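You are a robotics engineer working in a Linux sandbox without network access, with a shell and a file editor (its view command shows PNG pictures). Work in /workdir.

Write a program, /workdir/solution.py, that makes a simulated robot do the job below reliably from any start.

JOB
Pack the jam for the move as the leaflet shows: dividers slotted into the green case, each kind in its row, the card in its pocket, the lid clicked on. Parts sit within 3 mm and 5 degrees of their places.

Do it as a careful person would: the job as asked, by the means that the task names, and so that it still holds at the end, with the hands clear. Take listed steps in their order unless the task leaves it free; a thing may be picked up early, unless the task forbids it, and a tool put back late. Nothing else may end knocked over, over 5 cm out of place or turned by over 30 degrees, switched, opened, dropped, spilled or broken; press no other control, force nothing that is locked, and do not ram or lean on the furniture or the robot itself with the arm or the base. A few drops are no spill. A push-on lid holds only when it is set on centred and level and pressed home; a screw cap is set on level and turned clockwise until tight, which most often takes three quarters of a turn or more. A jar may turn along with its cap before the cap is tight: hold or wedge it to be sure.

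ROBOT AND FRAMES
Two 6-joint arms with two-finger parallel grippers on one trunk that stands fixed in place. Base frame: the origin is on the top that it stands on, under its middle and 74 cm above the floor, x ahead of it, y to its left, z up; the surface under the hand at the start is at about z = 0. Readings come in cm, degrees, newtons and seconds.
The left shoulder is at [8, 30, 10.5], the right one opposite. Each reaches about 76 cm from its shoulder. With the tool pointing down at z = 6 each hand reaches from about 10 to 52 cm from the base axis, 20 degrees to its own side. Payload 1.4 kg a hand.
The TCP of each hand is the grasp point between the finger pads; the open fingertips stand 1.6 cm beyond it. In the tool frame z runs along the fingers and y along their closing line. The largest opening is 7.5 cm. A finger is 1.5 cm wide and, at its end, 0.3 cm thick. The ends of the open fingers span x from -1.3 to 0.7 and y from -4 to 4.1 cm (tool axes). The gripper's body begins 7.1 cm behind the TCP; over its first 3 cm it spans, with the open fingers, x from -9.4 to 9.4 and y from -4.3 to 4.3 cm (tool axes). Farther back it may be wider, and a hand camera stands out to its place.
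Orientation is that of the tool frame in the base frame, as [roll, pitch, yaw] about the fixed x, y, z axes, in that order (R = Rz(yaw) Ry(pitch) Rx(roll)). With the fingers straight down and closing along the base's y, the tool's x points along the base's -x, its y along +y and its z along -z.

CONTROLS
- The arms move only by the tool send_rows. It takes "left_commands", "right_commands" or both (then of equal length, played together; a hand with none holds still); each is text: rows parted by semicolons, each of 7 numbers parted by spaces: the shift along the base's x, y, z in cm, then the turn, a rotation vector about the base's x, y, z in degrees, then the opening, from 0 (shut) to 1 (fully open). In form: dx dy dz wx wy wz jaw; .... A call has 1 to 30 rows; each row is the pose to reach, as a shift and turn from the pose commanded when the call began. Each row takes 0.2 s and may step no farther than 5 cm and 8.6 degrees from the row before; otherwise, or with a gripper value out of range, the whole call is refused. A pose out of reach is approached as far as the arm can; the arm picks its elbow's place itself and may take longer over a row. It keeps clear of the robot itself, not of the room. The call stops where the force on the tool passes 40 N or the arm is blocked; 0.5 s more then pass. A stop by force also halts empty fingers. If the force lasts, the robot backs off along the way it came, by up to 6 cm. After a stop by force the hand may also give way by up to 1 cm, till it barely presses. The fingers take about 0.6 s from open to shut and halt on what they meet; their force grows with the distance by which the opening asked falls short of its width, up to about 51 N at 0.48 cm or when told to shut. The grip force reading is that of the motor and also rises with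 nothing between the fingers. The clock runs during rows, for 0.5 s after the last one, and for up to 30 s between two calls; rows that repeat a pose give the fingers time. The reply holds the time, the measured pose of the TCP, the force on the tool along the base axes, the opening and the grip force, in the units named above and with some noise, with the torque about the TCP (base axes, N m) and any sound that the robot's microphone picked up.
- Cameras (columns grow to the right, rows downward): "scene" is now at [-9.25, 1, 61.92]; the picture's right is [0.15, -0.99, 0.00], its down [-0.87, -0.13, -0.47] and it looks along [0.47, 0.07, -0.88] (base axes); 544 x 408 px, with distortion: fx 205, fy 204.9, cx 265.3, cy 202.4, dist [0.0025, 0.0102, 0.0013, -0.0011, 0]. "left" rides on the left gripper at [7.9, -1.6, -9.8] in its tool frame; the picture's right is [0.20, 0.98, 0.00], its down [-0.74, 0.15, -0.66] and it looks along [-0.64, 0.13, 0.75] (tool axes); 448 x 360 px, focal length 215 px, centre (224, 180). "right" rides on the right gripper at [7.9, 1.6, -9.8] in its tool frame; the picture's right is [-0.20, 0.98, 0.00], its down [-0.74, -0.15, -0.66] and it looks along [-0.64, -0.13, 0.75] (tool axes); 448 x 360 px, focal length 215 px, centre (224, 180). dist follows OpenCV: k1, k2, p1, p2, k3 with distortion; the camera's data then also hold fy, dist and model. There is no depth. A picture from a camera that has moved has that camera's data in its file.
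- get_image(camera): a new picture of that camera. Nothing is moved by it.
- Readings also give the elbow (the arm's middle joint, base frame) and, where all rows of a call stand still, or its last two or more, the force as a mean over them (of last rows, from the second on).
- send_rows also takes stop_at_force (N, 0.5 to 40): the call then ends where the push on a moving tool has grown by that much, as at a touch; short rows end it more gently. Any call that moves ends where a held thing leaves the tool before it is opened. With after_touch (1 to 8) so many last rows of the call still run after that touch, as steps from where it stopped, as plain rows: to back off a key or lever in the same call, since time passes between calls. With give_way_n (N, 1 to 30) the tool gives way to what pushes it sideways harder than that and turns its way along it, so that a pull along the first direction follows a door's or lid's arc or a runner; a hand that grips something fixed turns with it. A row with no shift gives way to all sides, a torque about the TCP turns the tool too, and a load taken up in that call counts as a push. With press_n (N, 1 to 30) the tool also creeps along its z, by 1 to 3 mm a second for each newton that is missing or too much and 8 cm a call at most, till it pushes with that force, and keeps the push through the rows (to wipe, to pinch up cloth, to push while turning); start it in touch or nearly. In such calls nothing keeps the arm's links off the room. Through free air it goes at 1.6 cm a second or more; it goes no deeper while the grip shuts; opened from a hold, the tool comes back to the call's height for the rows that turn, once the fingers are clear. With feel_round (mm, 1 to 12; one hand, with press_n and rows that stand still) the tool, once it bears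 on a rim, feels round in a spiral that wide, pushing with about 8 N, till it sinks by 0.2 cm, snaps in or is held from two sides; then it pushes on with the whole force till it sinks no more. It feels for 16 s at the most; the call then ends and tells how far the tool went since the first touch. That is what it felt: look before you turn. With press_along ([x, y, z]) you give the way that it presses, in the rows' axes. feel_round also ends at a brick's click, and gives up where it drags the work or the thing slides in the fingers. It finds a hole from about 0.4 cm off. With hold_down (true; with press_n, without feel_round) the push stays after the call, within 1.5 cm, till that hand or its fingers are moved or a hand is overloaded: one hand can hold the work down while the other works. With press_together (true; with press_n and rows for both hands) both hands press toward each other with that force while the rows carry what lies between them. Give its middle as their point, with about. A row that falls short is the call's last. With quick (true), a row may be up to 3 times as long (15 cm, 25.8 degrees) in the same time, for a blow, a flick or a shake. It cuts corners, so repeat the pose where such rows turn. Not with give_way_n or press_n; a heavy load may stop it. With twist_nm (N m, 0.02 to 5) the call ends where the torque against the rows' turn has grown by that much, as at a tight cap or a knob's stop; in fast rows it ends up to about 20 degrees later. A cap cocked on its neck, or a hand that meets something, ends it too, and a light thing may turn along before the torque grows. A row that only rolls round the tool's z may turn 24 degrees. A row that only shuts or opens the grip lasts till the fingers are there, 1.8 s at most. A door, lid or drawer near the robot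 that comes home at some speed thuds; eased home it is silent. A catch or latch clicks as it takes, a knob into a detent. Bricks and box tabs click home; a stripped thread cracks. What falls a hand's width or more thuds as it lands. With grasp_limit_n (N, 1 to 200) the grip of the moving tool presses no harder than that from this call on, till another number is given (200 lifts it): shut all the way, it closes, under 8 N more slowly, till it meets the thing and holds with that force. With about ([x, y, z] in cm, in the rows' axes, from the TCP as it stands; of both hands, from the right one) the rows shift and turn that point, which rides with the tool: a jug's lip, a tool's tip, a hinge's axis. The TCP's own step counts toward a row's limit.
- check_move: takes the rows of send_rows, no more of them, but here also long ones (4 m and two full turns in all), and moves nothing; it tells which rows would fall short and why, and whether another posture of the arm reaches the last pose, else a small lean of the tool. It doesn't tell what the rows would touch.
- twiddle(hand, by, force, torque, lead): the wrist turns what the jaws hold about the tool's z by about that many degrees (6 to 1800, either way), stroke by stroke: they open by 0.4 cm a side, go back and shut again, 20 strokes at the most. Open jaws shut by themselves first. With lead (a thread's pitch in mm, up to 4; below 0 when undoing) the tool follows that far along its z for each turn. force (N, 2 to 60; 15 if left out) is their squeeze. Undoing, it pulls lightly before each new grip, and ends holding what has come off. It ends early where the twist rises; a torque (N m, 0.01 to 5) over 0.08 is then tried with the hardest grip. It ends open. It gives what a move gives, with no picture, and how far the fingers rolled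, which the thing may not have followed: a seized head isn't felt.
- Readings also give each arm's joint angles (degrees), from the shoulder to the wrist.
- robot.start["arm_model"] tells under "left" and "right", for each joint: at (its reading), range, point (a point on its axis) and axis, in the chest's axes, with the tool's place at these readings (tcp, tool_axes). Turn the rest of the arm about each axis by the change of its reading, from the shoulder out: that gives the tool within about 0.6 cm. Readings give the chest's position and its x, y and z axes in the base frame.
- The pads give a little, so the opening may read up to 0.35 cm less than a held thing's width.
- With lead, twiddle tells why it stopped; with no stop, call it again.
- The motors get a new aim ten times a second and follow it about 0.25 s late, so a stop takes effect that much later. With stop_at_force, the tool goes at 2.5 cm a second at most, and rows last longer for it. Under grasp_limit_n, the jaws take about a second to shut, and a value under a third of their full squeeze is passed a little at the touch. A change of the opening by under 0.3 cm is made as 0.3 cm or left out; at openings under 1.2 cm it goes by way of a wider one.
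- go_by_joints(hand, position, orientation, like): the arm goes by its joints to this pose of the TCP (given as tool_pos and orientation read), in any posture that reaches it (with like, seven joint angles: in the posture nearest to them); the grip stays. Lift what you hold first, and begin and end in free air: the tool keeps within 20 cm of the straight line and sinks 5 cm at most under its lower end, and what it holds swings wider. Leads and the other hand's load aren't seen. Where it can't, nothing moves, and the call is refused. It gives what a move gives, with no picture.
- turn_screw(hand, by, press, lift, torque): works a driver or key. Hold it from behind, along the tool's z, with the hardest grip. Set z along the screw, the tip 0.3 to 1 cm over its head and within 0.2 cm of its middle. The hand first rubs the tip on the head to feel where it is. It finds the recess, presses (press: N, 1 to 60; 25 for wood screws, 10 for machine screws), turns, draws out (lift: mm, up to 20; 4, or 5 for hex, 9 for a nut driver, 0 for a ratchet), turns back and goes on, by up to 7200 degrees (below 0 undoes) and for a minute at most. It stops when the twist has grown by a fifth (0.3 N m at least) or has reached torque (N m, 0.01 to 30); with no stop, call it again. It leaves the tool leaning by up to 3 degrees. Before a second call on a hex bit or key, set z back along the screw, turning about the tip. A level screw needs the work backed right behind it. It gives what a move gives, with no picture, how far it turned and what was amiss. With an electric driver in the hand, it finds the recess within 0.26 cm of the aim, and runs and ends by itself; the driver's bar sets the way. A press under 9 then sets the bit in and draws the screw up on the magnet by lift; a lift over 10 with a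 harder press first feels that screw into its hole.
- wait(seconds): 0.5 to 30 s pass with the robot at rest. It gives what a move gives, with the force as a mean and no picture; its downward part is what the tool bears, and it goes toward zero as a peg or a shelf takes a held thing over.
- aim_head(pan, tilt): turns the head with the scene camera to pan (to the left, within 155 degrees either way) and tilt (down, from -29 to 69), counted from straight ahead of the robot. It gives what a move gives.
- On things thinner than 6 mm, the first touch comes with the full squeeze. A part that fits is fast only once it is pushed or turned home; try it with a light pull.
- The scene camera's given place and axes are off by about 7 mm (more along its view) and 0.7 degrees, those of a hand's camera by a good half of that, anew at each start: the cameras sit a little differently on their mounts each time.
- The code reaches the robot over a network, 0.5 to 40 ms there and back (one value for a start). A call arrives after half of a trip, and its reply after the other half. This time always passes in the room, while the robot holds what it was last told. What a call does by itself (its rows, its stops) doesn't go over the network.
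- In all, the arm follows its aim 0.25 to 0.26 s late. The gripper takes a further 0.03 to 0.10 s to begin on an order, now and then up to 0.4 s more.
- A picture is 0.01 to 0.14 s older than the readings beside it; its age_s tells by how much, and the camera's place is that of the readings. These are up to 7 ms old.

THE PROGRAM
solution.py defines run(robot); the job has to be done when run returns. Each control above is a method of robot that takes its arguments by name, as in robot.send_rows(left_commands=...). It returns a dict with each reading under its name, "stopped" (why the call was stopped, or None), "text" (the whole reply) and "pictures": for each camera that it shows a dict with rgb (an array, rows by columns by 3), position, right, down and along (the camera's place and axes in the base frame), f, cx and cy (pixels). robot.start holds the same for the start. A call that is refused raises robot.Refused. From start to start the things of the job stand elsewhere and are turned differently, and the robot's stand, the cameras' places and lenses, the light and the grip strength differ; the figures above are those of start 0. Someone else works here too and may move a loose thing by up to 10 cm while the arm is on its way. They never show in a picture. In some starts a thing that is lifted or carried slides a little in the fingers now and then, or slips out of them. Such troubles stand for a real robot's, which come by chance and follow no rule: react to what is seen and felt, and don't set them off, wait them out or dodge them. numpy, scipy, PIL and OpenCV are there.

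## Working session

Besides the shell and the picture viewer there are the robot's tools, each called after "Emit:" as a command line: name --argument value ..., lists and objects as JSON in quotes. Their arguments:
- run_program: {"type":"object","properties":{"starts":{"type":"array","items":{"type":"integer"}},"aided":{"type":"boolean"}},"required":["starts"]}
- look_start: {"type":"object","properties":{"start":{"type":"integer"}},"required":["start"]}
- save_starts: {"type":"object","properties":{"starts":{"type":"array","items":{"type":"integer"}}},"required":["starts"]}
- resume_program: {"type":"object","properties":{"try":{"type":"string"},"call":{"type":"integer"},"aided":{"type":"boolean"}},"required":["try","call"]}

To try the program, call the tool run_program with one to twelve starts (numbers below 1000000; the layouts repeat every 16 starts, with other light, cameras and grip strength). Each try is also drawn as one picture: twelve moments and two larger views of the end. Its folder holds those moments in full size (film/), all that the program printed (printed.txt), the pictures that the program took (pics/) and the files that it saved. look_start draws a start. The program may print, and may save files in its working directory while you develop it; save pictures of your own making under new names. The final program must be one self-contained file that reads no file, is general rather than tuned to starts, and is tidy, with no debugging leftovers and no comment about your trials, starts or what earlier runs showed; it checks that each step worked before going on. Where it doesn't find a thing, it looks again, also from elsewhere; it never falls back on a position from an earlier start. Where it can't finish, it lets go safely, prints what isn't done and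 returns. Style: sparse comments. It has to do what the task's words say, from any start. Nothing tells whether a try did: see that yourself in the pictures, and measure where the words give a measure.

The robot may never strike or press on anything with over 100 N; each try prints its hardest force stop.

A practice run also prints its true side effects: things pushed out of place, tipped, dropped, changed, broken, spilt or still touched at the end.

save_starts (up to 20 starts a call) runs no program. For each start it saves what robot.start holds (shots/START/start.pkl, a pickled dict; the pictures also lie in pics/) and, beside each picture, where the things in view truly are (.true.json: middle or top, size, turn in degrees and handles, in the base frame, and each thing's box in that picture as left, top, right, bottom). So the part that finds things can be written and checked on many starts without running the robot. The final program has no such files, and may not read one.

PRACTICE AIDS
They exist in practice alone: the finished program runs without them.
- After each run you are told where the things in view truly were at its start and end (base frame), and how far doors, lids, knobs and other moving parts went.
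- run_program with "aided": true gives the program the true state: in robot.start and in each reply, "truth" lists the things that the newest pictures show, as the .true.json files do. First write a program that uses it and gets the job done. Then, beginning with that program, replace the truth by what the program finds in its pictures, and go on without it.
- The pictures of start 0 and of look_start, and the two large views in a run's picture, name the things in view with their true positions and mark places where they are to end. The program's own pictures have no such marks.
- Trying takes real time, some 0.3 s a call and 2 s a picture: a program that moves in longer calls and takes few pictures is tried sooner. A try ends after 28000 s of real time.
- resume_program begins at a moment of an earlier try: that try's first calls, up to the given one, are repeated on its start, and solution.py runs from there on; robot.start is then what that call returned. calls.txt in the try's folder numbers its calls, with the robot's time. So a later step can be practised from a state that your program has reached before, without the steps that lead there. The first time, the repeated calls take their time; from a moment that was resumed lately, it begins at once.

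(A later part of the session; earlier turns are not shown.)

Emit:
run_program --starts '[76,78]' --aided true

```text
start 76: the program ran to its end; ended at 1115 s after 525 calls; force stops 0; side effects: none; picture: runs/044_start76/film.png
truly, at the start (base frame, cm): jam case middle [30.8, -1.0, 2.6], turned -1.0 degrees; white divider middle [23.4, -15.0, 3.0], turned 175.0 degrees; blue divider middle [22.9, -20.9, 3.0], turned 175.0 degrees; white divider middle [23.2, -17.9, 3.0], turned 175.0 degrees; blue divider middle [22.6, -23.9, 3.0], turned 175.0 degrees; fragile card middle [22.3, -26.9, 4.2], turned 175.0 degrees; cherry jam jar middle [29.4, 21.0, 3.4], turned 129.0 degrees; cherry jam jar middle [18.3, 18.6, 3.4], turned -166.0 degrees; cherry jam jar middle [34.5, 29.4, 3.4], turned -64.0 degrees; peach jam jar middle [43.7, 29.7, 3.4], turned -126.0 degrees; peach jam jar middle [19.9, 26.3, 3.4], turned 78.0 degrees; peach jam jar middle [33.5, 38.4, 3.4], turned -8.0 degrees; fig jam jar middle [24.5, 48.6, 3.4], turned 90.0 degrees; fig jam jar middle [19.0, 37.9, 3.4], turned 179.0 degrees; fig jam jar middle [37.3, 48.9, 3.4], turned -77.0 degrees; clear lid middle [42.5, -41.5, 2.8], turned -13.0 degrees
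truly, at the end (base frame, cm): jam case middle [19.7, 47.4, 5.4], turned -43.0 degrees; white divider middle [19.9, 4.0, 2.2], turned 119.0 degrees; blue divider middle [22.9, -20.9, 3.0], turned 175.0 degrees; white divider middle [23.2, -17.9, 3.0], turned 175.0 degrees; blue divider middle [22.6, -23.9, 3.0], turned 175.0 degrees; fragile card middle [22.3, -26.9, 4.2], turned 175.0 degrees; cherry jam jar middle [29.8, 20.9, 3.4], turned 133.0 degrees; cherry jam jar middle [18.4, 18.5, 3.4], turned -167.0 degrees; cherry jam jar middle [34.6, 29.7, 3.4], turned -69.0 degrees; peach jam jar middle [43.7, 29.7, 3.4], turned -126.0 degrees; peach jam jar middle [20.1, 26.6, 3.4], turned 91.0 degrees; peach jam jar middle [53.4, 44.7, 2.5], turned -178.0 degrees; fig jam jar middle [12.2, 36.4, 2.4], turned -1.0 degrees; fig jam jar middle [47.7, 58.5, 2.5], turned -15.0 degrees; clear lid middle [42.5, -41.5, 2.8], turned -13.0 degrees; slotted block middle [22.9, -20.9, 1.1], turned -95.0 degrees
GIVE UP the case is not where it was
FINAL  w4172 b6673 w6379 b6973 f6784 cj1909 cj2854 cj931 pj284 pj1577 pj2065/90 fj822/90 fj3255/90 c9220
 0 drops 5 troubles
END t=1114/1704

start 78: the program ran to its end; ended at 841 s after 634 calls; force stops 0; side effects: none; picture: runs/044_start78/film.png
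truly, at the start (base frame, cm): jam case middle [33.4, 7.0, 2.6], turned -90.0 degrees; white divider middle [34.3, -7.7, 3.0], turned -162.0 degrees; blue divider middle [36.1, -13.4, 3.0], turned -162.0 degrees; white divider middle [35.2, -10.6, 3.0], turned -162.0 degrees; blue divider middle [37.0, -16.3, 3.0], turned -162.0 degrees; fragile card middle [37.9, -19.1, 4.2], turned -162.0 degrees; cherry jam jar middle [9.6, 16.9, 3.4], turned 102.0 degrees; cherry jam jar middle [22.0, 26.7, 3.4], turned -81.0 degrees; cherry jam jar middle [46.9, 32.0, 3.4], turned 24.0 degrees; peach jam jar middle [19.3, 54.4, 3.4], turned -94.0 degrees; peach jam jar middle [38.1, 23.9, 3.4], turned -127.0 degrees; peach jam jar middle [38.4, 43.2, 3.4], turned 165.0 degrees; fig jam jar middle [46.5, 21.5, 3.4], turned 158.0 degrees; fig jam jar middle [21.0, 35.7, 3.4], turned -29.0 degrees; clear lid middle [28.2, -35.2, 2.8], turned -96.0 degrees; slotted block middle [36.1, -13.4, 1.1], turned -72.0 degrees
truly, at the end (base frame, cm): jam case middle [33.4, 7.0, 2.6], turned -90.0 degrees; white divider middle [36.9, 7.0, 2.6], turned -90.0 degrees; blue divider middle [34.0, 4.0, 2.6], turned 180.0 degrees; white divider middle [31.0, 7.0, 2.6], turned -90.0 degrees; blue divider middle [34.0, 10.0, 2.6], turned 180.0 degrees; fragile card middle [23.8, 7.0, 3.8], turned -90.0 degrees; cherry jam jar middle [39.9, 1.2, 3.8], turned 56.0 degrees; cherry jam jar middle [39.8, 13.0, 3.8], turned -142.0 degrees; cherry jam jar middle [39.8, 7.1, 3.8], turned -6.0 degrees; peach jam jar middle [33.9, 1.1, 3.8], turned 160.0 degrees; peach jam jar middle [34.0, 7.0, 3.8], turned -160.0 degrees; peach jam jar middle [33.9, 12.9, 3.8], turned 105.0 degrees; fig jam jar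 middle [28.1, 12.9, 3.8], turned 112.0 degrees; fig jam jar middle [27.9, 1.2, 3.8], turned -120.0 degrees; fig jam jar middle [28.1, 7.1, 3.8], turned -147.0 degrees; clear lid middle [34.0, 7.0, 7.2], turned 90.0 degrees
FINAL  w5 b5 w5 b5 f10 cj10 cj14 cj14 pj10 pj0 pj10 fj0 fj22 fj10 c0
 0 drops 0 troubles
END t=841/962
```

```bash
cd /workdir; grep -v "arrive" runs/044_start76/debug.txt | cut -c1-190 | head -130
```

```text
 SEEK case 0.00 True [29.11 -0.34 -1.22]
  23 see case [ 0.54 -0.11 -0.08 -1.08  0.29  2.62] [-0.06  0.07 -0.67] 0.46/82
  23 see case [-1.76 -0.46 -0.08 -1.12  0.25  1.84] [ 0.67 -0.52 -1.44] 0.89/149
  25 see case [ 0.21 -0.05  0.05  0.16  0.18 -0.27] [ 0.1  -0.17 -0.34] 0.81/129
  27 see case [ 0.4  -0.31  0.16 -0.38 -0.24  0.48] [ 0.18 -0.36  0.13] 0.81/134
  29 see case [ 0.08  0.08 -0.01  0.15 -0.1  -0.1 ] [ 0.05  0.03 -0.19] 0.86/98
  31 see case [-0.01  0.09 -0.07  0.01 -0.18  0.5 ] [-0.07  0.15  0.23] 0.96/136
  33 see case [ 0.06 -0.1  -0.1   0.26  0.01  0.23] [ 0.12 -0.1  -0.02] 0.87/139
  35 see case [ 0.06  0.01 -0.09  0.19 -0.1   0.23] [ 0.05  0.02 -0.08] 0.78/133
 SEEK case 0.00 True [29.09 -0.34 -1.24]
  46 see case [ 0.51 -0.39 -0.11  2.6   3.87 -1.96] [0.01 0.04 0.04] 0.57/108
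  46 see case [-0.62 -0.17 -0.22  2.93  0.57 -0.46] [0.55 0.46 1.01] 0.82/154
  48 see case [ 0.28  0.12 -0.14  0.12 -0.19  0.2 ] [0.23 0.07 0.39] 0.80/128
  50 see case [ 0.22  0.24 -0.04  0.03  0.1   0.36] [0.21 0.09 0.36] 0.79/133
  52 see case [ 0.28 -0.03  0.02  0.04 -0.51  0.27] [0.17 0.05 0.29] 0.86/118
  54 see case [ 0.05  0.1   0.02  0.32 -0.17  0.11] [-0.02  0.06 -0.01] 0.90/132
  56 see case [ 0.04 -0.02  0.02 -0.07 -0.02  0.03] [0.01 0.03 0.03] 0.91/148
  58 see case [ 0.18  0.06  0.13  0.19 -0.21 -0.4 ] [0.04 0.08 0.09] 0.93/157
 SEEK case 0.00 True [29.08 -0.33 -1.13]
 SEEK rack 0.00 True [ 23.35 -21.44  -4.74]
 SEEK lid 0.00 True [ 43.14 -41.92 166.33]
 SURVEY [ 24.  -6. -38. -68.] [-61.  64.]  0.6/-0 0.8/1 0.6/-0 0.5/ 0.6/ 0.9/ 0.6/ 1.0/ 1.0/ 0.2/ 0.4/ 0.8/
 CKPT 66
PLAN 1.6 right white divider (np.int64(0), np.int64(4)) t=94/93
  69 see rack [0.2  0.2  0.32 0.22 0.18 0.23] [0.35 0.71 0.23] 0.91/435
  71 see rack [0.01 0.02 0.07 0.2  0.32 0.01] [-0.01  0.03  0.06] 0.88/407
  settle 0.09 lift -0.91 [0. 0. 0.]
  73 see rack [ 0.01 -0.02 -0.01  0.12  0.14  0.05] [-0.04  0.03 -0.04] 0.86/355
  settle 0.08 lift -1.35 [0. 0. 0.]
 GRASP 74 0.22
  76 refit white divider [ 0.05 -0.01  0.02  0.02 -0.08  0.02] 0.72/47 z 7.88 | true [ -7.25 -14.73  10.1 ] err [ 0.1  -0.05  0.02] yaw -0.8 tilt 0.0/0.1
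 PUT 76 width 0.22
  78 see case [ 0.02  0.03  0.03  0.02 -0.06 -0.23] [0.01 0.02 0.07] 0.93/168
  78 refit white divider [ 0.   -0.   -0.01  0.02 -0.06  0.01] 0.98/64 z 8.07 | true [-0.06  2.8  10.4 ] err [ 0.02 -0.02  0.13] yaw -0.3 tilt 0.0/0.2
  settle 0.10 lift -0.40 [0. 0. 0.]
  81 see case [ 0.06 -0.02 -0.06 -0.1  -0.15  0.  ] [-0.01  0.04  0.01] 0.94/160
  81 refit white divider [ 0.   -0.   -0.01 -0.01 -0.03 -0.  ] 1.00/66 z 5.53 | true [0.04 2.8  7.8 ] err [-0.04 -0.01  0.07] yaw -0.3 tilt 0.0/0.4
  settle 0.14 lift 0.51 [ 0.14 -0.07  0.03]
  86 see case [ 0.01  0.    0.    0.03 -0.04 -0.02] [0.   0.01 0.02] 0.90/156
  86 refit white divider [ 0.   -0.   -0.01 -0.01 -0.03  0.  ] 1.00/66 z 5.69 | true [-0.06  2.8   8.  ] err [-0.02 -0.05  0.11] yaw -0.0 tilt 0.0/0.3
  settle 0.05 lift -0.12 [ 0.09 -0.03  0.13]
  93 see case [ 0.12 -0.03 -0.02 -0.12 -0.09 -0.17] [-0.05  0.03  0.11] 0.91/130
  93 refit white divider [ 0.02 -0.   -0.01 -0.02 -0.03 -0.  ] 0.96/52 z 0.96 | true [0.04 3.   3.2 ] err [-0.07  0.    0.04] yaw 0.2 tilt 0.0/0.5
  settle 0.07 lift 0.30 [ 0.09 -0.03  0.13]
  98 see case [-0.01 -0.    0.05  0.24  0.    0.04] [0.04 0.08 0.01] 0.85/228
  98 refit white divider [-0.   -0.31  0.06 -4.17 -0.09 -0.15] 0.97/78 z 0.40 | true [-0.06  3.    2.6 ] err [-0.06  0.05  0.  ] yaw 0.0 tilt 0.0/0.0
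 DONE white divider [-0.   -0.31  0.06 -4.17 -0.09 -0.15] 0.97  | true [-0.06  3.    2.6 ] err [-0.06  0.05  0.  ] yaw 0.0 tilt 0.0/0.0
 CKPT 98
PLAN 1.1 left white divider (np.int64(0), np.int64(3)) t=149/144
  104 see case [ 0.09 -0.08  0.13  0.12  0.21  0.05] [-0.01 -0.03  0.05] 0.81/209
  106 see case [ 0.15 -0.05 -0.01  0.29  0.08  0.07] [-0.02 -0.07  0.03] 0.76/165
  settle 0.23 lift -1.24 [0. 0. 0.]
  108 see case [0.08 0.   0.06 0.3  0.17 0.03] [-0.04 -0.03  0.07] 0.73/133
  settle 0.09 lift 0.31 [-0.11  0.04 -0.02]
 GRASP 111 0.23
  114 refit white divider [-0.01  0.01  0.    0.04 -0.01 -0.01] 0.65/43 z 7.32 | true [-0.06  3.    4.6 ] err [ 0.25 -0.99 -4.92] yaw 0.2 tilt 1.0/1.4
 PUT 114 width 0.22
REALIGN 115 left [ 0.05  0.34 -0.68  1.02  0.59 -0.27] [ 0.12  0.19 -0.26  0.69  0.18  0.06]
  118 see case [ 0.    0.   -0.   -0.02 -0.07  0.01] [-0.02  0.01  0.02] 0.02/3
  118 see case [-0.   -0.   -0.   -0.04 -0.   -0.  ] [-0.35  1.47  0.59] 0.10/18
TROUBLE 118 the case is not where it was
 CKPT 118
 SEEK case 0.00 False [31.45 -0.13 -0.14]
 SURVEY [ 24.  -6. -38. -68.] [-61.  64.]  -- 0.8/1 0.9/-2 0.5/ 0.6/ 0.9/ 0.6/ 1.0/ 1.0/ 0.2/ 0.4/ 0.8/
 SEEK case 0.00 False [31.45 -0.13 -0.14]
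 SURVEY [ 24.  -6. -38. -68.] [-61.  64.]  -- 0.8/1 0.7/-2 0.5/ 0.6/ 0.9/ 0.6/ -- 1.0/ 0.2/ 0.4/ --
 SEEK case 0.00 False [31.45 -0.13 -0.14]
 SURVEY [ 24.  -6. -38. -68.] [-61.  64.]  -- 0.8/1 0.5/-1 0.5/ -- 0.9/ 0.6/ -- 1.0/ 0.2/ 0.4/ --
REALIGN 147 left [ 0.61 -0.66  0.91 -2.36 -1.89  1.1 ] [ 0.16 -0.17  0.02 -0.68 -0.58  0.21]
REALIGN 151 left [-0.81  0.73 -0.13  2.07 -0.47 -0.01] [-0.08  0.09 -0.02  0.47 -0.45 -0.05]
 STRAY 156 cherry jar 0.25 [21.84 45.    6.21] [0.38 0.12 0.92] spot [30.  21.2] t=322
 STRAY 166 cherry jar 0.17 [30.05 21.09  3.4 ] [0. 0. 1.] spot [21.84 45.  ] t=371
REALIGN 168 left [ 0.03  0.06  0.58 -0.3  -0.92 -0.5 ] [-0.02  0.06  0.77 -0.18 -1.21 -0.57]
REALIGN 172 left [ 0.38  0.03 -0.28  1.33 -0.6   0.99] [-0.07 -0.03 -0.23  0.22  0.14  0.18]
REALIGN 176 left [-0.83  0.61  0.29  2.04  0.32  0.71] [-0.46  0.17  0.31  0.65  0.15  0.32]
REALIGN 180 left [ 1.15 -1.15  0.25 -3.17 -1.81  0.25] [ 0.7  -0.85  0.34 -2.43 -2.22 -0.06]
 STRAY 183 cherry jar 0.09 [28.01 18.93  9.85] [ 0.43  0.36 -0.83] spot [30.05 21.09] t=439
REALIGN 185 left [-1.53  0.49 -0.77 -2.21 -1.45 -1.86] [ 0.21  0.12 -0.    0.08 -0.62  0.41]
REALIGN 189 left [ 1.35 -0.08  0.19 -1.74 -1.99  1.52] [ 0.63 -0.11  0.05 -0.25 -1.11  0.02]
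REALIGN 193 left [-0.84  0.34  0.07  1.91 -0.17  0.19] [-0.03  0.08 -0.05  0.09  0.16 -0.35]
REALIGN 197 left [ 0.52 -0.51  0.25 -1.79 -0.8   0.4 ] [ 0.16 -0.35  0.16 -1.43 -0.58  0.  ]
 STRAY 200 cherry jar 0.08 [38.65 24.82  8.52] [-0.19  0.77  0.61] spot [31.  21.5] t=509
REALIGN 202 left [ 0.04 -0.89  0.21 -4.16 -2.95 -1.06] [-0.07  0.61 -0.07  1.08  0.32  0.16]
 STRAY 215 cherry jar 0.00 [ 41.42 -79.01  17.73] [-0.08  0.12 -0.99] spot [ 52.5 -59.5] t=569
REALIGN 217 left [-0.76  1.4  -0.53  0.04  3.1   0.07] [-0.05  0.05 -0.06 -0.22  0.49 -0.21]
 STRAY 226 cherry jar 0.11 [29.53 47.86  4.17] [-0.01  0.94 -0.34] spot [37.5 49. ] t=615
 STRAY 233 cherry jar 0.10 [26.36 44.39  8.43] [-0.71  0.06 -0.7 ] spot [29.53 47.86] t=647
LOCATED 233 cherry jar False | true [-0.2 -0.3  0. ] tilt 0/0
 STRAY 241 peach jar 0.54 [35.73 44.81  2.45] [0. 1. 0.] spot [34.4 38.8] t=675
LOCATED 241 peach jar (array([35.7, 44.8,  2.4]), array([0., 1., 0.]), 'table') | true [ 0.37 -0.71  0.05] tilt 90/90
 STRAY 250 fig jar 0.30 [37.27 61.6   2.45] [0. 1. 0.] spot [38.  49.2] t=711
 STRAY 261 fig jar 0.17 [37.06 61.61  2.45] [0. 1. 0.] spot [37.27 61.6 ] t=751
 STRAY 272 fig jar 0.54 [14.49 42.3   2.45] [0. 1. 0.] spot [41.  52.5] t=786
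 STRAY 276 fig jar 0.35 [13.81 42.34  2.37] [0.97 0.19 0.17] spot [14.49 42.3 ] t=808
LOCATED 276 fig jar (array([13.8, 42.3,  2.4]), array([1. , 0.2, 0.2]), 'table') | true [ 0.99 -0.54  0.03] tilt 90/80
TROUBLE 276 the case is not found
 CKPT 276
 SEEK case 0.00 True [ 31.48  58.01 -37.6 ]
 SURVEY [ 24.  -6. -38. -68.] [-61.  64.]  4.5/-91 0.8/1 0.7/-2 0.4/ -- 0.7/ 0.6/ -- 1.0/ -- 0.4/ --
 STRAY 291 cherry jar 0.41 [30.51 21.06  3.4 ] [0. 0. 1.] spot [30.  21.2] t=862
LOCATED 291 cherry jar (array([30.5, 21.1,  3.4]), array([0., 0., 1.]), None) | true [-0.71 -0.16  0.  ] tilt 0/0
  295 see case [ 0.04 -0.02  0.02  0.02 -0.04 -0.08] [-0.27 -0.13 -0.36] 0.07/7
  297 see case [-0.03 -0.02 -0.03 -0.07  0.04  0.06] [ 0.16  0.32 -0.64] 0.10/13
  299 see case [ 0.01 -0.    0.    0.   -0.01 -0.02] [-0.13  0.03 -1.08] 0.02/2
  301 see case [-0.1   0.02 -0.02  0.01  0.03  0.2 ] [ 0.31 -0.25 -0.53] 0.06/5
 STRAY 301 peach jar 0.38 [52.29 45.9   2.45] [0. 1. 0.] spot [35.73 44.81] t=899
  304 see case [0. 0. 0. 0. 0. 0.] [0. 0. 0.] 0.00/0
  306 see case [ 0.04  0.14  0.01  0.32 -0.03 -0.14] [-0.52 -2.07  3.07] 0.77/48
  308 see case [-0.06 -0.03 -0.04 -0.12  0.23  0.16] [ 0.02 -0.03  0.18] 0.18/21
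  310 see case [0. 0. 0. 0. 0. 0.] [0. 0. 0.] 0.00/0
  312 see case [0. 0. 0. 0. 0. 0.] [0. 0. 0.] 0.00/0
 STRAY 312 peach jar 0.44 [52.65 46.12  2.45] [0. 1. 0.] spot [52.29 45.9 ] t=937
LOCATED 312 peach jar (array([52.6, 46.1,  2.4]), array([0., 1., 0.]), 'table') | true [ 0.75 -1.42  0.05] tilt 90/90
  315 see case [-0.01  0.   -0.37 -0.83  0.57  0.11] [-0.04 -0.    0.09] 0.12/14
 STRAY 315 fig jar 0.27 [17.54 51.24  2.45] [0. 1. 0.] spot [19.2 38. ] t=961
  317 see case [-0.07  0.13  0.06  0.23 -0.05  0.35] [-0.06 -0.17  0.38] 0.10/8
  319 see case [-0.01  0.01 -0.06 -0.36  0.2   0.06] [0.06 0.04 0.18] 0.18/22
  321 see case [-0.26  0.02 -0.09 -0.16  0.44  1.12] [-0.12 -0.16  0.96] 0.19/21
  323 see case [-0.03 -0.02 -0.1  -0.29  0.28  0.06] [-0.02  0.04  0.01] 0.22/14
 STRAY 323 fig jar 0.48 [17.82 51.02  2.45] [0. 1. 0.] spot [17.54 51.24] t=988
LOCATED 323 fig jar (array([17.8, 51. ,  2.4]), array([0., 1., 0.]), 'table') | true [ 0.98 -0.72 -0.05] tilt 90/90
 STRAY 323 fig jar 0.00 [24.31 57.87 16.06] [-0.83 -0.05 -0.56] spot [13.81 42.34] t=991
  326 see case [-0.01  0.09  0.01  0.12 -0.13  0.1 ] [-0.12 -0.2   0.03] 0.03/1
  328 see case [ 0.07 -0.06  0.01 -0.   -0.25  0.04] [-0.18 -0.2  -0.01] 0.07/6
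  330 see case [ 0.09 -0.02  0.02  0.25 -0.34 -0.1 ] [-0.16 -0.27 -0.09] 0.13/19
 STRAY 330 fig jar 0.37 [46.47 59.72  2.45] [0. 1. 0.] spot [49.  62.5] t=1022
LOCATED 330 fig jar (array([46.5, 59.7,  2.4]), array([0., 1., 0.]), 'table') | true [ 1.23 -1.22  0.05] tilt 90/90
 CKPT 330
 PUT 330 width 0.2
  332 see case [ 0.03  0.02 -0.    0.08 -0.07 -0.01] [-0.01 -0.21  0.26] 0.05/7
```

View /workdir/runs/044_start76/film.png

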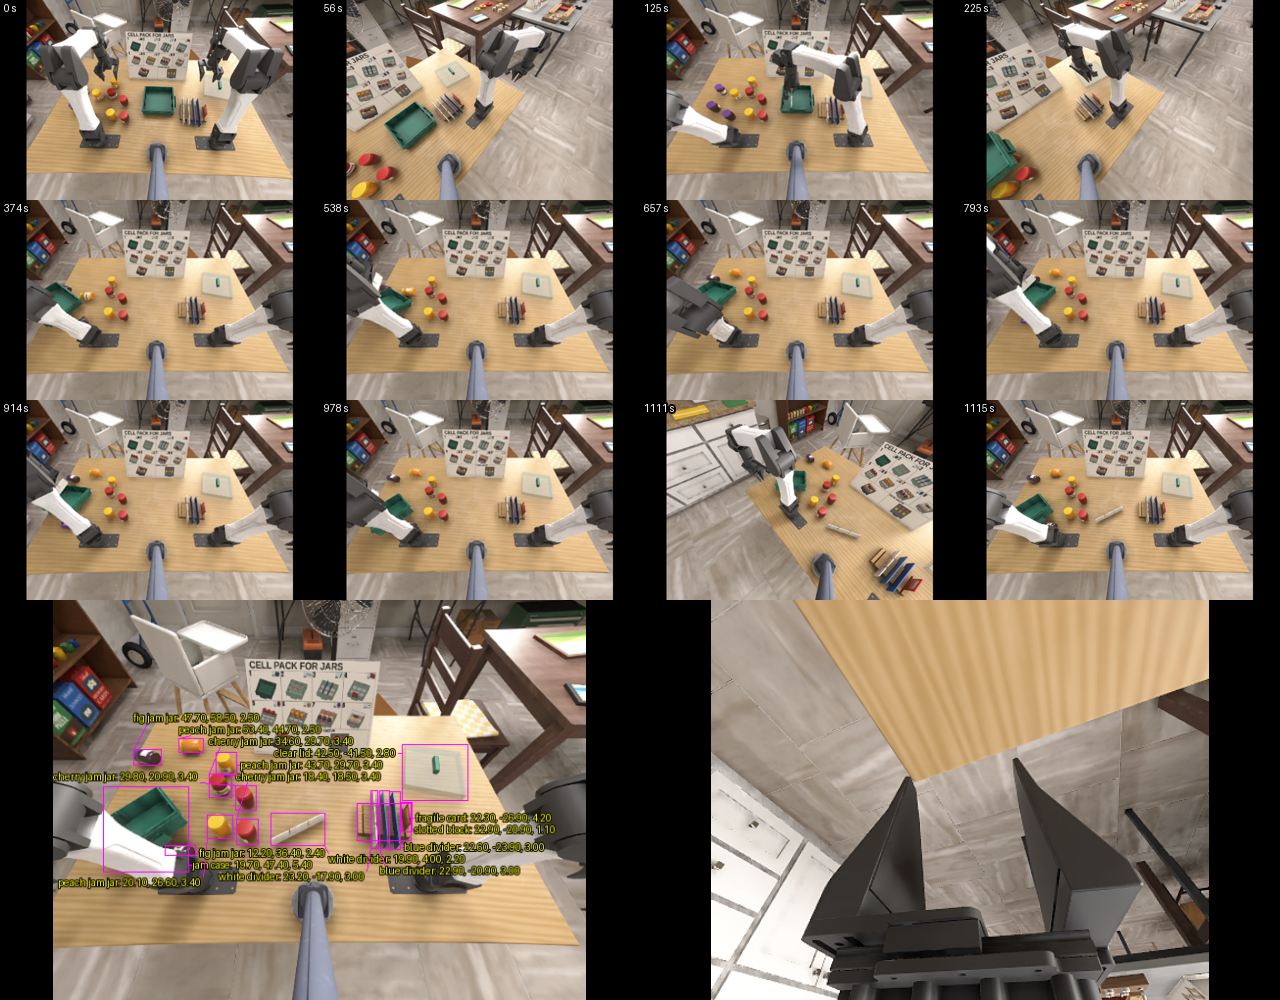

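```bash
cd /workdir; sed -n 262,392p src/job.py
```

```text
        effort = giver.strain(offers).max(1) + 8 / np.maximum(giver.chain.margin(offers).min(1), 1)
        best = np.argsort(effort)[:600]
        (given, radii), plans = giver.hand(giver.width + 1.5), []
        for grips in GRIPS[thing.name]:
            tools, (hand, more) = grips.at(thing.local), taker.hand(grips.opening + 1)
            apart = np.min([(norm(apply(tools @ back, hand)[..., None, :] - given) - more[:, None] - radii)
                            .min((-1, -2)) for back in way], 0)
            onward = 10 * (not grips.usual) + grips.cost + np.where(apart > 1.3, 3 / np.abs(apart), np.inf)
            if grips.usual and thing in self.plates:
                onward += np.min([self.rate_put(taker, thing, site) for site in sites], 0)
            q = taker.solve(grips.at(T[best]))
            cost = effort[best, None, None] + onward + taker.strain(q) + 20 / np.maximum(taker.chain.margin(q), 1)
            cost += taker.misgiving(grips.at(T[best]))
            plans += [(cost.flat[i], grips) + np.unravel_index(i, cost.shape) for i in np.argsort(cost, None)[:150]]
        for cost, grips, i, turn, grip in sorted(plans, key=lambda plan: plan[0]):
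            offer, q = offers[best[i], 0], taker.solve(grips.at(T[best[i]])[turn, grip] @ way)
            with self.supposing({giver: offer, taker: taker.parking()}):
                free = (giver.clearance(offer, None, [thing], giver.load()) > 2.5
                        and taker.clearance(q, grips.opening + 1, [thing]).min() > 0)
            if free and np.isfinite(cost) and taker.chain.margin(q).min() > 5:
                return offer, grips, turn, grip
        raise Trouble('the %s cannot be handed over' % thing.name)

    # Looking

    def sight(self, pic, thing, span=0.0):
        """Corrects the place of a thing on the table, and the arm's errors, from a hand's picture."""
        start = self.search(pic, thing, thing.T, span, 0.3, range(-6, 7, 3))[1] if span else None
        fit, accept = self.measure(pic, thing, start=start)
        good = fit.share > (0.35 if self.veiled else 0.45) and fit.count > 15
        if good:
            accept()
        return fit.share * good

    def shifted(self, pic, thing, share):
        """Whether a thing fits better some way off: a long one that is shifted along itself half fits anywhere."""
        spot = self.search(pic, thing, thing.T, 10.2, 0.6, range(-15, 16, 5))[1]
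        spot = self.search(pic, thing, spot, 0.9, 0.3, range(-4, 5, 2))[1]
        step = gap(np.eye(4), inv(thing.T) @ spot)
        fit = self.refit(pic, thing, np.zeros(3), (0.3, 0.3, 0.1, 0.3, 0.3, 1.5), guess=step)[0]
        return norm((step + fit.x)[:2]) > 0.7 and fit.share > share + 0.05

    def follow_up(self, arm, thing, span=0.0):
        """Looks at a thing that may have been shifted a little; returns the picture."""
        pic = clear = arm.look()
        if self.veiled:
            clear = pic.unveiled(apply(inv(pic.T) @ self.lid.T, self.lid.skin))
        self.belief.loosen(thing.slot, (0.03, 0.03, 0.1))
        share = self.sight(clear, thing, span)
        if not share:
            self.belief.loosen(thing.slot, (1, 1, 3))
            share = self.sight(clear, thing, 2.4)
        if not share or share < 0.75 and thing not in self.jars and self.shifted(clear, thing, share):
            raise Lost(thing)
        pic.T = clear.T
        return pic

    def check_load(self, arm, pic, first=False, doubt=False):
        """Makes sure of the thing in the hand, and notices where it has slid in the fingers."""
        thing, point, pic.T = arm.held, apply(inv(arm.held.local), PAD), arm.T @ arm.mount
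        near, local = self.refit(pic, thing, point, (0.15, 0.03, 0.1, 0.15, 0.4, 0.15))
        if near.share < (0.93 if doubt else 0.65):
            guesses = list(itertools.product((-0.6, 0, 0.6), (0, -0.6), range(-21, 22, 7)))
            if thing in self.plates:
                guesses += itertools.product(np.arange(-3, 3.1, 0.75), (-0.6, 0.6), (-7, 0, 7))
            fits = [self.refit(pic, thing, point, (0.3, 0.03, 0.3, 0.15, 2.5, 0.15), guess=np.array([x, 0, z, 0, a, 0]))
                    for x, z, a in guesses]
            scale = max(np.median([fit.sought for fit, _ in fits]), 10)

            def merit(fit, slid):
                pad = apply(inv(slid), PAD)
                if min(distance(pad, np.eye(4), block) for block in thing.bulk) > 0.4:
                    return -np.inf
                slip = 0.02 * norm(pad - point) + 0.008 * tilt(inv(thing.local) @ slid)
                return (1.7 * fit.count - 0.7 * fit.sought) / scale - slip

            wide, slid = max(fits, key=lambda fit: merit(*fit))
            if wide.share > 0.65 and merit(wide, slid) > merit(near, local) + (0.12 if doubt else 0.2):
                thing.local = slid
                return
        if near.share > 0.6 and norm(near.x[:3]) > 0.15 or near.share > 0.3 and first:
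            thing.local = local

    def pinpoint(self, pic, thing, spread, otherwise=None):
        """The pose on its carrier that a thing has in a picture; if it is not seen well, the one it had."""
        guesses = np.vstack([np.zeros(6), np.eye(3, 6), -np.eye(3, 6)]) * spread
        reaches = (16, 8, 4, 2, 2) if spread > 0.6 else (8, 4, 2, 2)
        fit, local = max((self.refit(pic, thing, thing.middle, np.repeat([0.6, 3], 3) * spread, reaches, guess)
                          for guess in guesses), key=lambda fit: fit[0].share)
        if fit.share > 0.4 and fit.count > 12:
            return local
        if otherwise is None:
            return thing.local
        thing.local = otherwise
        return self.pinpoint(pic, thing, 0.7)

    def locate(self, thing, scene):
        """Looks for a missing thing from several sides: where it was last, then where its colour shows."""
        for spot in [thing.xy] * thing.seen + list(self.seeds(self.without_known(scene), thing.shapes[0].key, 3, 3)):
            views = []
            for _ in range(3):
                views = self.look_over(spot) or views
                stray = Stray(self, thing, spot, views + scene[:3])
                T, carrier, merit = stray.search(self.seats(thing))
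                last, spot = spot, apply(T, thing.middle)[:2]
                if merit < 0.1 or norm(spot - last) < 7:
                    break
            if merit > 0.23 and views:
                break
        else:
            return
        thing.seen = True
        if not carrier:
            return thing.stand(T, (0.5, 0.5, 3))
        thing.ride(carrier, inv(carrier.T) @ T)
        if carrier is Table and thing in self.plates:
            thing.local = T @ stray.right_way_up([(pic, self.pinpoint(pic, thing, 0.5)) for pic in views])

    def seats(self, thing):
        """The free slots and cells that a thing can fall into, as (carrier, pose on it)."""
        seats = [(self.case, site.local) for things, sites in self.steps() for site in sites
                 if things[0].bulk == thing.bulk and thing is not self.lid]
        if thing in self.plates and self.rack.known:
            seats += [(self.rack, shift(x, y, RACK_FLOOR)) for y in range(-6, 7, 3) for x in np.arange(-3, 3.1, 0.3)]
        return [(carrier, local) for carrier, local in seats if carrier.known and not any(
            other.carrier is carrier and norm((other.local - local)[int(carrier is self.rack):2, 3]) < 1
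            for other in self.things)]

    def onlooker(self, spot):
        arm = min(self.arms, key=lambda arm: abs(norm(spot - arm.chain.base[:2]) - 28))
        self.make_way(arm)
```

```bash
cd /workdir; sed -n 500,722p src/job.py
```

```text
            raise
        thing.ready = grips.usual and thing not in self.jars

    def rescue(self, thing):
        cost, arm, grips, turn, grip = self.plan_rescue(thing, thing.T)
        if np.isinf(cost):
            return self.shove(thing)
        self.make_way(arm)
        self.seize(arm, thing, grips, turn, grip)
        arm.line(shift(z=1.8) @ arm.T, PAD, 0.5)
        self.rise(arm, 8.0)
        if grips.usual:
            self.check_load(arm, arm.look(), True)

    def shove(self, thing):
        arm, tool, move = self.plan_shove(thing)
        self.make_way(arm)
        arm.open_to(0)
        self.hover(arm, shift(z=7) @ tool, PAD)
        for spread, height in ((1.0, 4), (0.5, 1)):
            before, thing.local = apply(thing.T, thing.middle), self.pinpoint(arm.look(), thing, spread)
            tool = pose(p=apply(thing.T, thing.middle) - before) @ tool
            arm.settle(shift(z=height) @ tool, TIP, 0.3, 1)
        arm.lift = 0.0 if thing in self.jars else -4.0
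        try:
            for T in (tool, move @ tool):
                arm.line(shift(z=-0.2) @ T, TIP, 0.6)
        finally:
            arm.lift, thing.local = 0.0, move @ thing.local
            thing.lose()
        self.look_around()

    def hand_over(self, giver, sites):
        taker, thing = next(arm for arm in self.arms if arm is not giver), giver.held
        offer, grips, turn, grip = self.plan_handover(giver, taker, sites)
        taker.park()
        giver.travel(offer)
        self.seize(taker, thing, grips, turn, grip)
        giver.held, giver.lift = None, 0.0
        giver.open_to(giver.width + 1.5)
        giver.line(giver.T @ shift(z=-7), PAD, 1.0)
        giver.park()

    def put(self, arm, site):
        thing = arm.held
        cost = self.rate_put(arm, thing, site, True)
        if np.isinf(cost.min()):
            raise Trouble('the %s cannot be set down as it is held' % thing.name)
        turn = usual(thing).turns[cost.argmin()]

        def at(z, aside=(0, 0), cant=0):
            """The tool's pose and pivot that hold the thing's foot, or its lower corner, at height z over the site."""
            corner = shift(np.sign(cant) * thing.bulk[0][0])
            T = shift(z=z - site.seat) @ site.T @ shift(*aside) @ corner @ pose(spin(1, cant)) @ inv(corner)
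            return T @ turn @ inv(thing.local), thing.local[:3, 3]

        self.make_way(arm)
        self.hover(arm, *at(max(site.clear + 1, 8)))
        if site.carrier:
            self.insert(arm, site, at)
        if thing is self.lid and site.carrier:
            self.press_lid(arm)
        else:
            self.set_down(arm, site, at)
        self.let_go(arm, site)
        for _ in range(3 if thing in self.jars and site.carrier else 0):
            off, share = self.misfit(arm, thing, site)
            if share < 0.6 or norm(off[:2]) < 0.15:
                break
            self.grasp(arm, thing, site.T @ twist(off) @ turn, usual(thing))
            self.set_down(arm, site, at)
            self.let_go(arm, site)
        self.rise(arm, max(10.0, apply(arm.T, PAD)[2] + 3))
        if site.carrier:
            self.check_seat(arm, thing, site)

    def insert(self, arm, site, at):
        """Lines the load up over its seat and feels it in, a little aside where it catches.

        Into a tight mouth it goes corner first; then it is drawn against that end and set straight.
        """
        thing, z, cants = arm.held, max(site.entry - 1.2, site.seat + 0.2), np.array([0, 1, -1]) * site.cant
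        tools = np.array([at(z, cant=cant)[0] for cant in cants])
        cant = cants[(self.rate(arm, tools, 2, 4, arm.width, [thing, self.case]) + [20, 0, 0]).argmin()]
        ahead = np.array([np.sign(cant), 0])

        def look(doubt=False):
            self.check_load(arm, self.follow_up(arm, self.case), doubt and thing in self.plates, doubt)

        look(thing in self.plates)
        arm.settle(*at(site.clear + 0.8), 0.4, 2)
        for attempt, aside in enumerate(site.lead + self.ASIDES):
            mouth = aside - 0.5 * ahead
            arm.line(*at(site.entry + 0.6, mouth, cant), 1.0)
            for doubt in (attempt > 0, False):
                look(doubt)
                arm.settle(*at(site.entry + 0.6, mouth, cant), 0.06 if thing in self.plates else 0.1)
            if arm.line(*at(z, mouth, cant), 0.5):
                break
            if thing.bottom > (z + site.entry) / 2:
                continue
            if cant:
                arm.line(*at(z, aside + 0.1 * ahead, cant), 0.5)
                arm.line(*at(z, 0.25 * ahead), 0.5)
            if thing is not self.lid:
                arm.line(*at(site.seat + 0.4), 1.0)
            if thing.T[2, 3] < site.seat + 1.1:
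                return look()
        thing.ready = False
        raise Trouble('the %s does not go in' % thing.name)

    def set_down(self, arm, site, at):
        """Lowers the load onto its seat; a jar is set down again until it stands in the middle."""
        thing, aside = arm.held, np.zeros(2)
        centred = thing in self.jars and site.carrier
        for _ in range(4):
            arm.lift = WEIGHTS[thing.name]
            arm.line(*at(site.seat + 0.4, aside), 1.0)
            within = 0.08 if centred else 0.3
            if thing.bottom > site.seat + 1.3 or arm.settle(*at(site.seat + 0.3, aside), within, 2) > 1:
                raise Trouble('something is in the way of the %s' % thing.name)
            arm.lift = 0.0
            arm.line(*at(site.seat - 0.2, aside), 0.5)
            off, share = self.misfit(arm, thing, site) if centred else (None, 0)
            if share < 0.6 or norm(off[:2]) < 0.11:
                return
            aside = np.clip(aside - 0.7 * off[:2], -0.5, 0.5)

    def let_go(self, arm, site):
        thing, arm.held, arm.lift = arm.held, None, 0.0
        arm.open_to(release(usual(thing).width))
        if site.carrier:
            thing.ride(site.carrier, site.local)
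        else:
            thing.stand(site.T, (0.3, 0.3, 1))

    def check_seat(self, arm, thing, site):
        """Counts a site as filled once its thing is seen there; one that is off is set again."""
        off, share = self.misfit(arm, thing, site)
        for wish in self.VIEWS[:3]:
            if share < 0.6:
                arm.travel(self.view(arm, self.case.xy, *wish))
                off, share = max((off, share), self.misfit(arm, thing, site), key=lambda found: found[1])
        if share < 0.4:
            raise Lost(thing, 'is not seen in its place')
        site.tries += 1
        if thing is self.lid or norm(off[:3]) < (0.2 if thing in self.jars else 0.3) or site.tries > 2:
            site.thing = thing
        thing.ride(site.carrier, site.local if site.thing and thing in self.plates else site.local @ twist(off))

    def review(self, sites):
        """Looks over the packed jars from several sides, and reopens the site of any that has been nudged."""
        offs = {site: [] for site in sites if site.thing in self.jars}
        for wish in self.VIEWS:
            with contextlib.suppress(Trouble):
                arm = self.onlooker(self.case.xy)
                arm.travel(self.view(arm, self.case.xy, *wish))
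                pic = self.follow_up(arm, self.case)
                for site in offs:
                    off, share = self.misfit(arm, site.thing, site, pic)
                    offs[site] += [off] * bool(share > 0.6)
        for site in offs:
            off = np.median(offs[site] or [np.zeros(6)], 0)
            if norm(off[:2]) > 0.2:
                site.thing.ride(self.case, site.local @ twist(off))
                site.thing = None

    def press_lid(self, arm):
        """Presses harder and harder until the lid snaps on, then tries it with a light pull."""
        self.heard, force = '', 0.0
        arm.lift, arm.bias = 0.0, np.zeros(6)
        rest = np.tile(arm.solve(shift(z=LID_SEAT + 0.1 - self.lid.T[2, 3]) @ arm.T), (5, 1))
        while force < 40 and 'snap' not in self.heard:
            if arm.send(rest, -np.linspace(force, force + 4, 5)):
                force = 0.0
                break
            force += 4
        arm.send(rest, np.linspace(-force, 0, 5))
        height = self.lid.T[2, 3]
        arm.send(rest, np.linspace(2, 5, 5))
        held = self.lid.T[2, 3] - height < 0.45
        arm.send(rest)
        if not held:
            raise Trouble('the lid does not click on')

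    # The job

    def pass_on(self, arm, sites):
        """Puts the load in a site; if its grip is unfit for that, on the table or into the other hand."""
        thing = arm.held
        costs = [self.rate_put(arm, thing, site, True).min() for site in sites]
        if thing.ready and np.isfinite(min(costs)):
            return self.put(arm, sites[np.argmin(costs)])
        stopover = thing not in self.plates and self.stopover_for_load(arm, sites)
        return self.put(arm, stopover) if stopover else self.hand_over(arm, sites)

    def bring(self, things, sites):
        """Takes one of the things one step toward one of the sites."""
        for thing in things:
            if thing.carrier in self.arms:
                return self.pass_on(thing.carrier, sites)
        for thing in things:
            if thing.carrier is Table:
                return self.rescue(thing)
        for thing, site in itertools.product(things, sites):
            if thing.carrier is self.case and not site.tries and np.allclose(thing.local, site.local, atol=0.1):
                arm = self.onlooker(self.case.xy)
                arm.travel(self.view(arm, self.case.xy, *self.VIEWS[0]))
                return self.check_seat(arm, thing, site)
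        plan = self.plan(things, sites)
        if plan[0] > 9 and not things[0].carrier:
            self.look_around()
            plan = min(self.plan(things, sites), self.relay(things, sites), key=lambda p: p[0])
        if np.isinf(plan[0]):
            raise Trouble('no arm can bring the %s' % things[0].name)
        _, arm, thing, site, turn, grip = plan
        self.approach(arm, thing, turn, grip)
        self.take(arm, thing, turn, grip)
        self.put(arm, site)

    def steps(self):
        case, plates = self.case, self.plates
        places = [flat(0, CELL / 2), flat(0, -CELL / 2), flat(CELL / 2, 0, 90), flat(-CELL / 2, 0, 90)]
```

```bash
cd /workdir; sed -n 404,502p src/job.py; sed -n 1,58p src/things.py
```

```text
        return views

    def misfit(self, arm, thing, site, pic=None):
        """How a thing that stands in its seat is off, and how well it is seen there."""
        pic = pic or self.follow_up(arm, self.case)
        carrier, local = thing.carrier, thing.local
        thing.ride(self.case, site.local)
        sigma, starts = (0.1, 0.1, 0.2, 1.5, 1, 0.5), [((12, 6, 3, 2, 2), np.zeros(6))]
        if thing in self.jars:
            sigma = (0.3, 0.3, 0.001, 0.1, 0.1, 0.1)
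            starts += [((3, 3, 2, 2), np.r_[xy, 0, 0, 0, 0]) for xy in itertools.product((-0.25, 0, 0.25), repeat=2)]
        fits = [(self.refit(pic, thing, np.zeros(3), sigma, *start)[0], start[1]) for start in starts]
        thing.ride(carrier, local)
        return max(((guess + fit.x, fit.share) for fit, guess in fits), key=lambda found: found[1])

    # Taking and setting down

    def make_way(self, arm):
        for other in self.arms:
            if other is not arm:
                other.park()

    def hover(self, arm, T, pivot):
        q, lean = arm.solve_leaning(T, pivot, 3)
        if np.isinf(lean):
            raise Trouble('the %s arm cannot reach' % arm.name)
        arm.travel(q)

    def rise(self, arm, height):
        """Straight up until the pads, or the load's foot, are at a height."""
        pivot, low = (arm.held.local[:3, 3], arm.held.bottom) if arm.held else (PAD, apply(arm.T, PAD)[2])
        if low < height:
            arm.line(shift(z=height - low) @ arm.T, pivot)

    def approach(self, arm, thing, turn, grip):
        grips, base = usual(thing), thing.carrier or thing
        self.make_way(arm)
        arm.open_to(self.opening(thing))
        tool = thing.T @ grips.turns[turn] @ grips.tool[grip]
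        self.hover(arm, shift(z=max(4.0, 10.3 - tool[2, 3])) @ tool, PAD)
        pic = self.follow_up(arm, base, 2.4)
        for jar in self.jars:
            if jar is not thing and jar.known and not jar.carrier and norm(jar.xy - thing.xy) < 13:
                self.sight(pic, jar, 1.2)

    def take(self, arm, thing, turn, grip):
        grips, base = usual(thing), thing.carrier or thing

        def tool(z=0.0):
            return shift(z=z) @ thing.T @ grips.turns[turn] @ grips.tool[grip]

        arm.line(tool(2.3), PAD)
        self.follow_up(arm, base)
        arm.settle(tool(2.3), PAD, 0.25, 2)
        arm.line(tool(), PAD, 1.0)
        self.follow_up(arm, base)
        if arm.settle(tool(), PAD, 0.15, 2) > 0.6:
            arm.failures.append(tool())
            raise Trouble('the fingers do not get down to the %s' % thing.name)
        bottom = thing.bottom
        self.grasp(arm, thing, thing.T @ grips.turns[turn], grips)
        thing.ready = True
        if base is self.case:
            arm.line(shift(z=RIM + 0.5 - bottom) @ arm.T, thing.local[:3, 3], 1.0)
        self.rise(arm, 8.0)
        self.check_load(arm, arm.look(), True)

    def grasp(self, arm, thing, T, grips, grip=0):
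        """Shuts the fingers on a thing at pose T; the pads centre it and square it up."""
        pads, opening = inv(arm.T) @ T @ grips.pads[grip], arm.width
        arm.open_to(0, grips.squeeze)
        if abs(arm.width - grips.width) > 0.6 or arm.width < 0.08:
            arm.open_to(opening)
            raise Trouble('the fingers miss the %s' % thing.name) if thing.carrier in self.arms else Lost(thing)
        pitch = np.degrees(np.arctan2(pads[0, 2], pads[2, 2]))
        thing.ride(arm, pose(spin(1, pitch), pads[:3, 3] * [1, 0, 1]) @ inv(grips.pads[grip]))
        arm.held, arm.held_width, arm.lift = thing, arm.width, WEIGHTS[thing.name]

    def seize(self, arm, thing, grips, turn, grip):
        """Closes in on a thing that lies askew or in the other hand, along the fingers."""
        def tool(back):
            return thing.T @ grips.turns[turn] @ grips.tool[grip] @ shift(z=-back)

        arm.open_to(grips.opening + (thing.carrier in self.arms))
        self.hover(arm, tool(7), PAD)
        first = thing.local
        try:
            for spread, back in ((1.0, 5), (0.5, 3.5), (0.3, 1.3), (0.15, 1.3)):
                thing.local = self.pinpoint(arm.look(), thing, spread, first if spread == 0.5 else None)
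                if arm.settle(tool(back), PAD, 0.2, 2) > (0.8 if spread < 0.2 else 1.2):
                    raise Trouble('the fingers do not get to the %s' % thing.name)
            arm.line(tool(-0.3 if grips.sink and apply(thing.T, thing.middle)[2] < 1 else 0), PAD, 0.5)
            self.grasp(arm, thing, thing.T @ grips.turns[turn], grips, grip)
        except Trouble:
            arm.failures.append(tool(0))
            arm.line(arm.T @ shift(z=-5), PAD, 1.0)
            raise
        thing.ready = grips.usual and thing not in self.jars



# ---------------------------------------------------------------- the things of the job

FLOOR, RIM, CELL, POCKET = 0.4, 5.2, 5.9, -10.27
JAR_TOP, LID_TOP, HANDLE_TOP, LID_SEAT = 6.8, 3.24, 5.6, 4.35
RACK_FLOOR, RACK_TOP = 0.8, 2.2


def frame(inner, outer, z0, z1):
    return [(-outer, outer, inner, outer, z0, z1), (-outer, outer, -outer, -inner, z0, z1),
            (inner, outer, -outer, outer, z0, z1), (-outer, -inner, -outer, outer, z0, z1)]


def plate(length, height, key):
    return Boxes([(-length / 2, length / 2, -0.15, 0.15, 0, height)], key, 0.35, close=hue,
                 crease=lambda p: (p[:, 2] == height) & (np.abs(p[:, 1]) > 0.1))


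KINDS = {'cherry jar': red, 'peach jar': yellow, 'fig jar': purple}
SHAPES = {'case': [Boxes(frame(8.7, 8.95, 0, RIM) + frame(8.95, 9.6, 4.05, 4.33) + frame(8.95, 9.19, 4.33, 4.85)
                         + [(-8.95, 8.95, -8.95, 8.95, 0, FLOOR), (-3.6, 3.6, -10.72, -8.95, 0, 2.9)], green,
                         usable=lambda p: p[:, 2] > 0.5,
                         crease=lambda p: (np.abs(p[:, :2]).max(1) < 8.71) & (p[:, 2] > 5))],
          'rack': [Boxes([(-5, 5, -7.5, 7.5, 0, RACK_TOP)], None)],
          'white divider': [plate(17.2, 4.4, pale)], 'blue divider': [plate(17.2, 4.4, blue)],
          'card': [plate(6.4, 6.8, red)],
          'lid': [Boxes([(-3.52, 3.52, -0.8, 0.8, LID_TOP, HANDLE_TOP)], green, 0.3, close=hue, rounding=0.42),
                  Boxes([(-9.57, 9.57, -9.57, 9.57, 0, LID_TOP)], pale, usable=lambda p: p[:, 2] == LID_TOP,
                        clear=True)],
          **{name: [Round([(2.45, 0, 5.6), (2.25, 5.6, JAR_TOP)], key)] for name, key in KINDS.items()}}

# The room a thing takes: blocks of half length, half width, height and rounding of the plan.
BULK = {'case': [(9.6, 9.6, 4.85, 0), (8.95, 8.95, RIM, 0), (3.6, 10.7, 3, 0)],
        'rack': [(5, 7.5, RACK_TOP, 0)],
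        'white divider': [(8.6, 0.15, 4.4, 0)], 'blue divider': [(8.6, 0.15, 4.4, 0)],
        'card': [(3.2, 0.15, 6.8, 0)],
        'lid': [(9.6, 9.6, LID_TOP, 0), (3.5, 0.8, HANDLE_TOP, 0)],
        **dict.fromkeys(KINDS, [(0, 0, 5.7, 2.45), (0, 0, JAR_TOP, 2.25)])}
WEIGHTS = {'lid': 1.8, 'card': 0.1, 'white divider': 0.2, 'blue divider': 0.2, **dict.fromkeys(KINDS, 1.25)}


def skin(block):
    """Points round the foot and the top of a block."""
    a, b, height, radius = block
    if radius:
        plan = spin(2, np.arange(0, 360, 30))[:, :, 0] * radius
    else:
        xs, ys = (np.linspace(-h, h, int(h / 1.2) + 2) for h in (a, b))
        plan = np.array([(x, y, 0) for x in xs for y in ys if x in xs[[0, -1]] or y in ys[[0, -1]]])
    return np.vstack([plan, plan + UP * height])


def distance(points, T, block):
    a, b, height, radius = block
    p = (points - T[:3, 3]) @ T[:3, :3]
    x, y, z = np.abs(p[..., 0]) - a, np.abs(p[..., 1]) - b, np.abs(p[..., 2] - height / 2) - height / 2
    plan = np.hypot(np.maximum(x, 0), np.maximum(y, 0)) + np.minimum(np.maximum(x, y), 0) - radius
```

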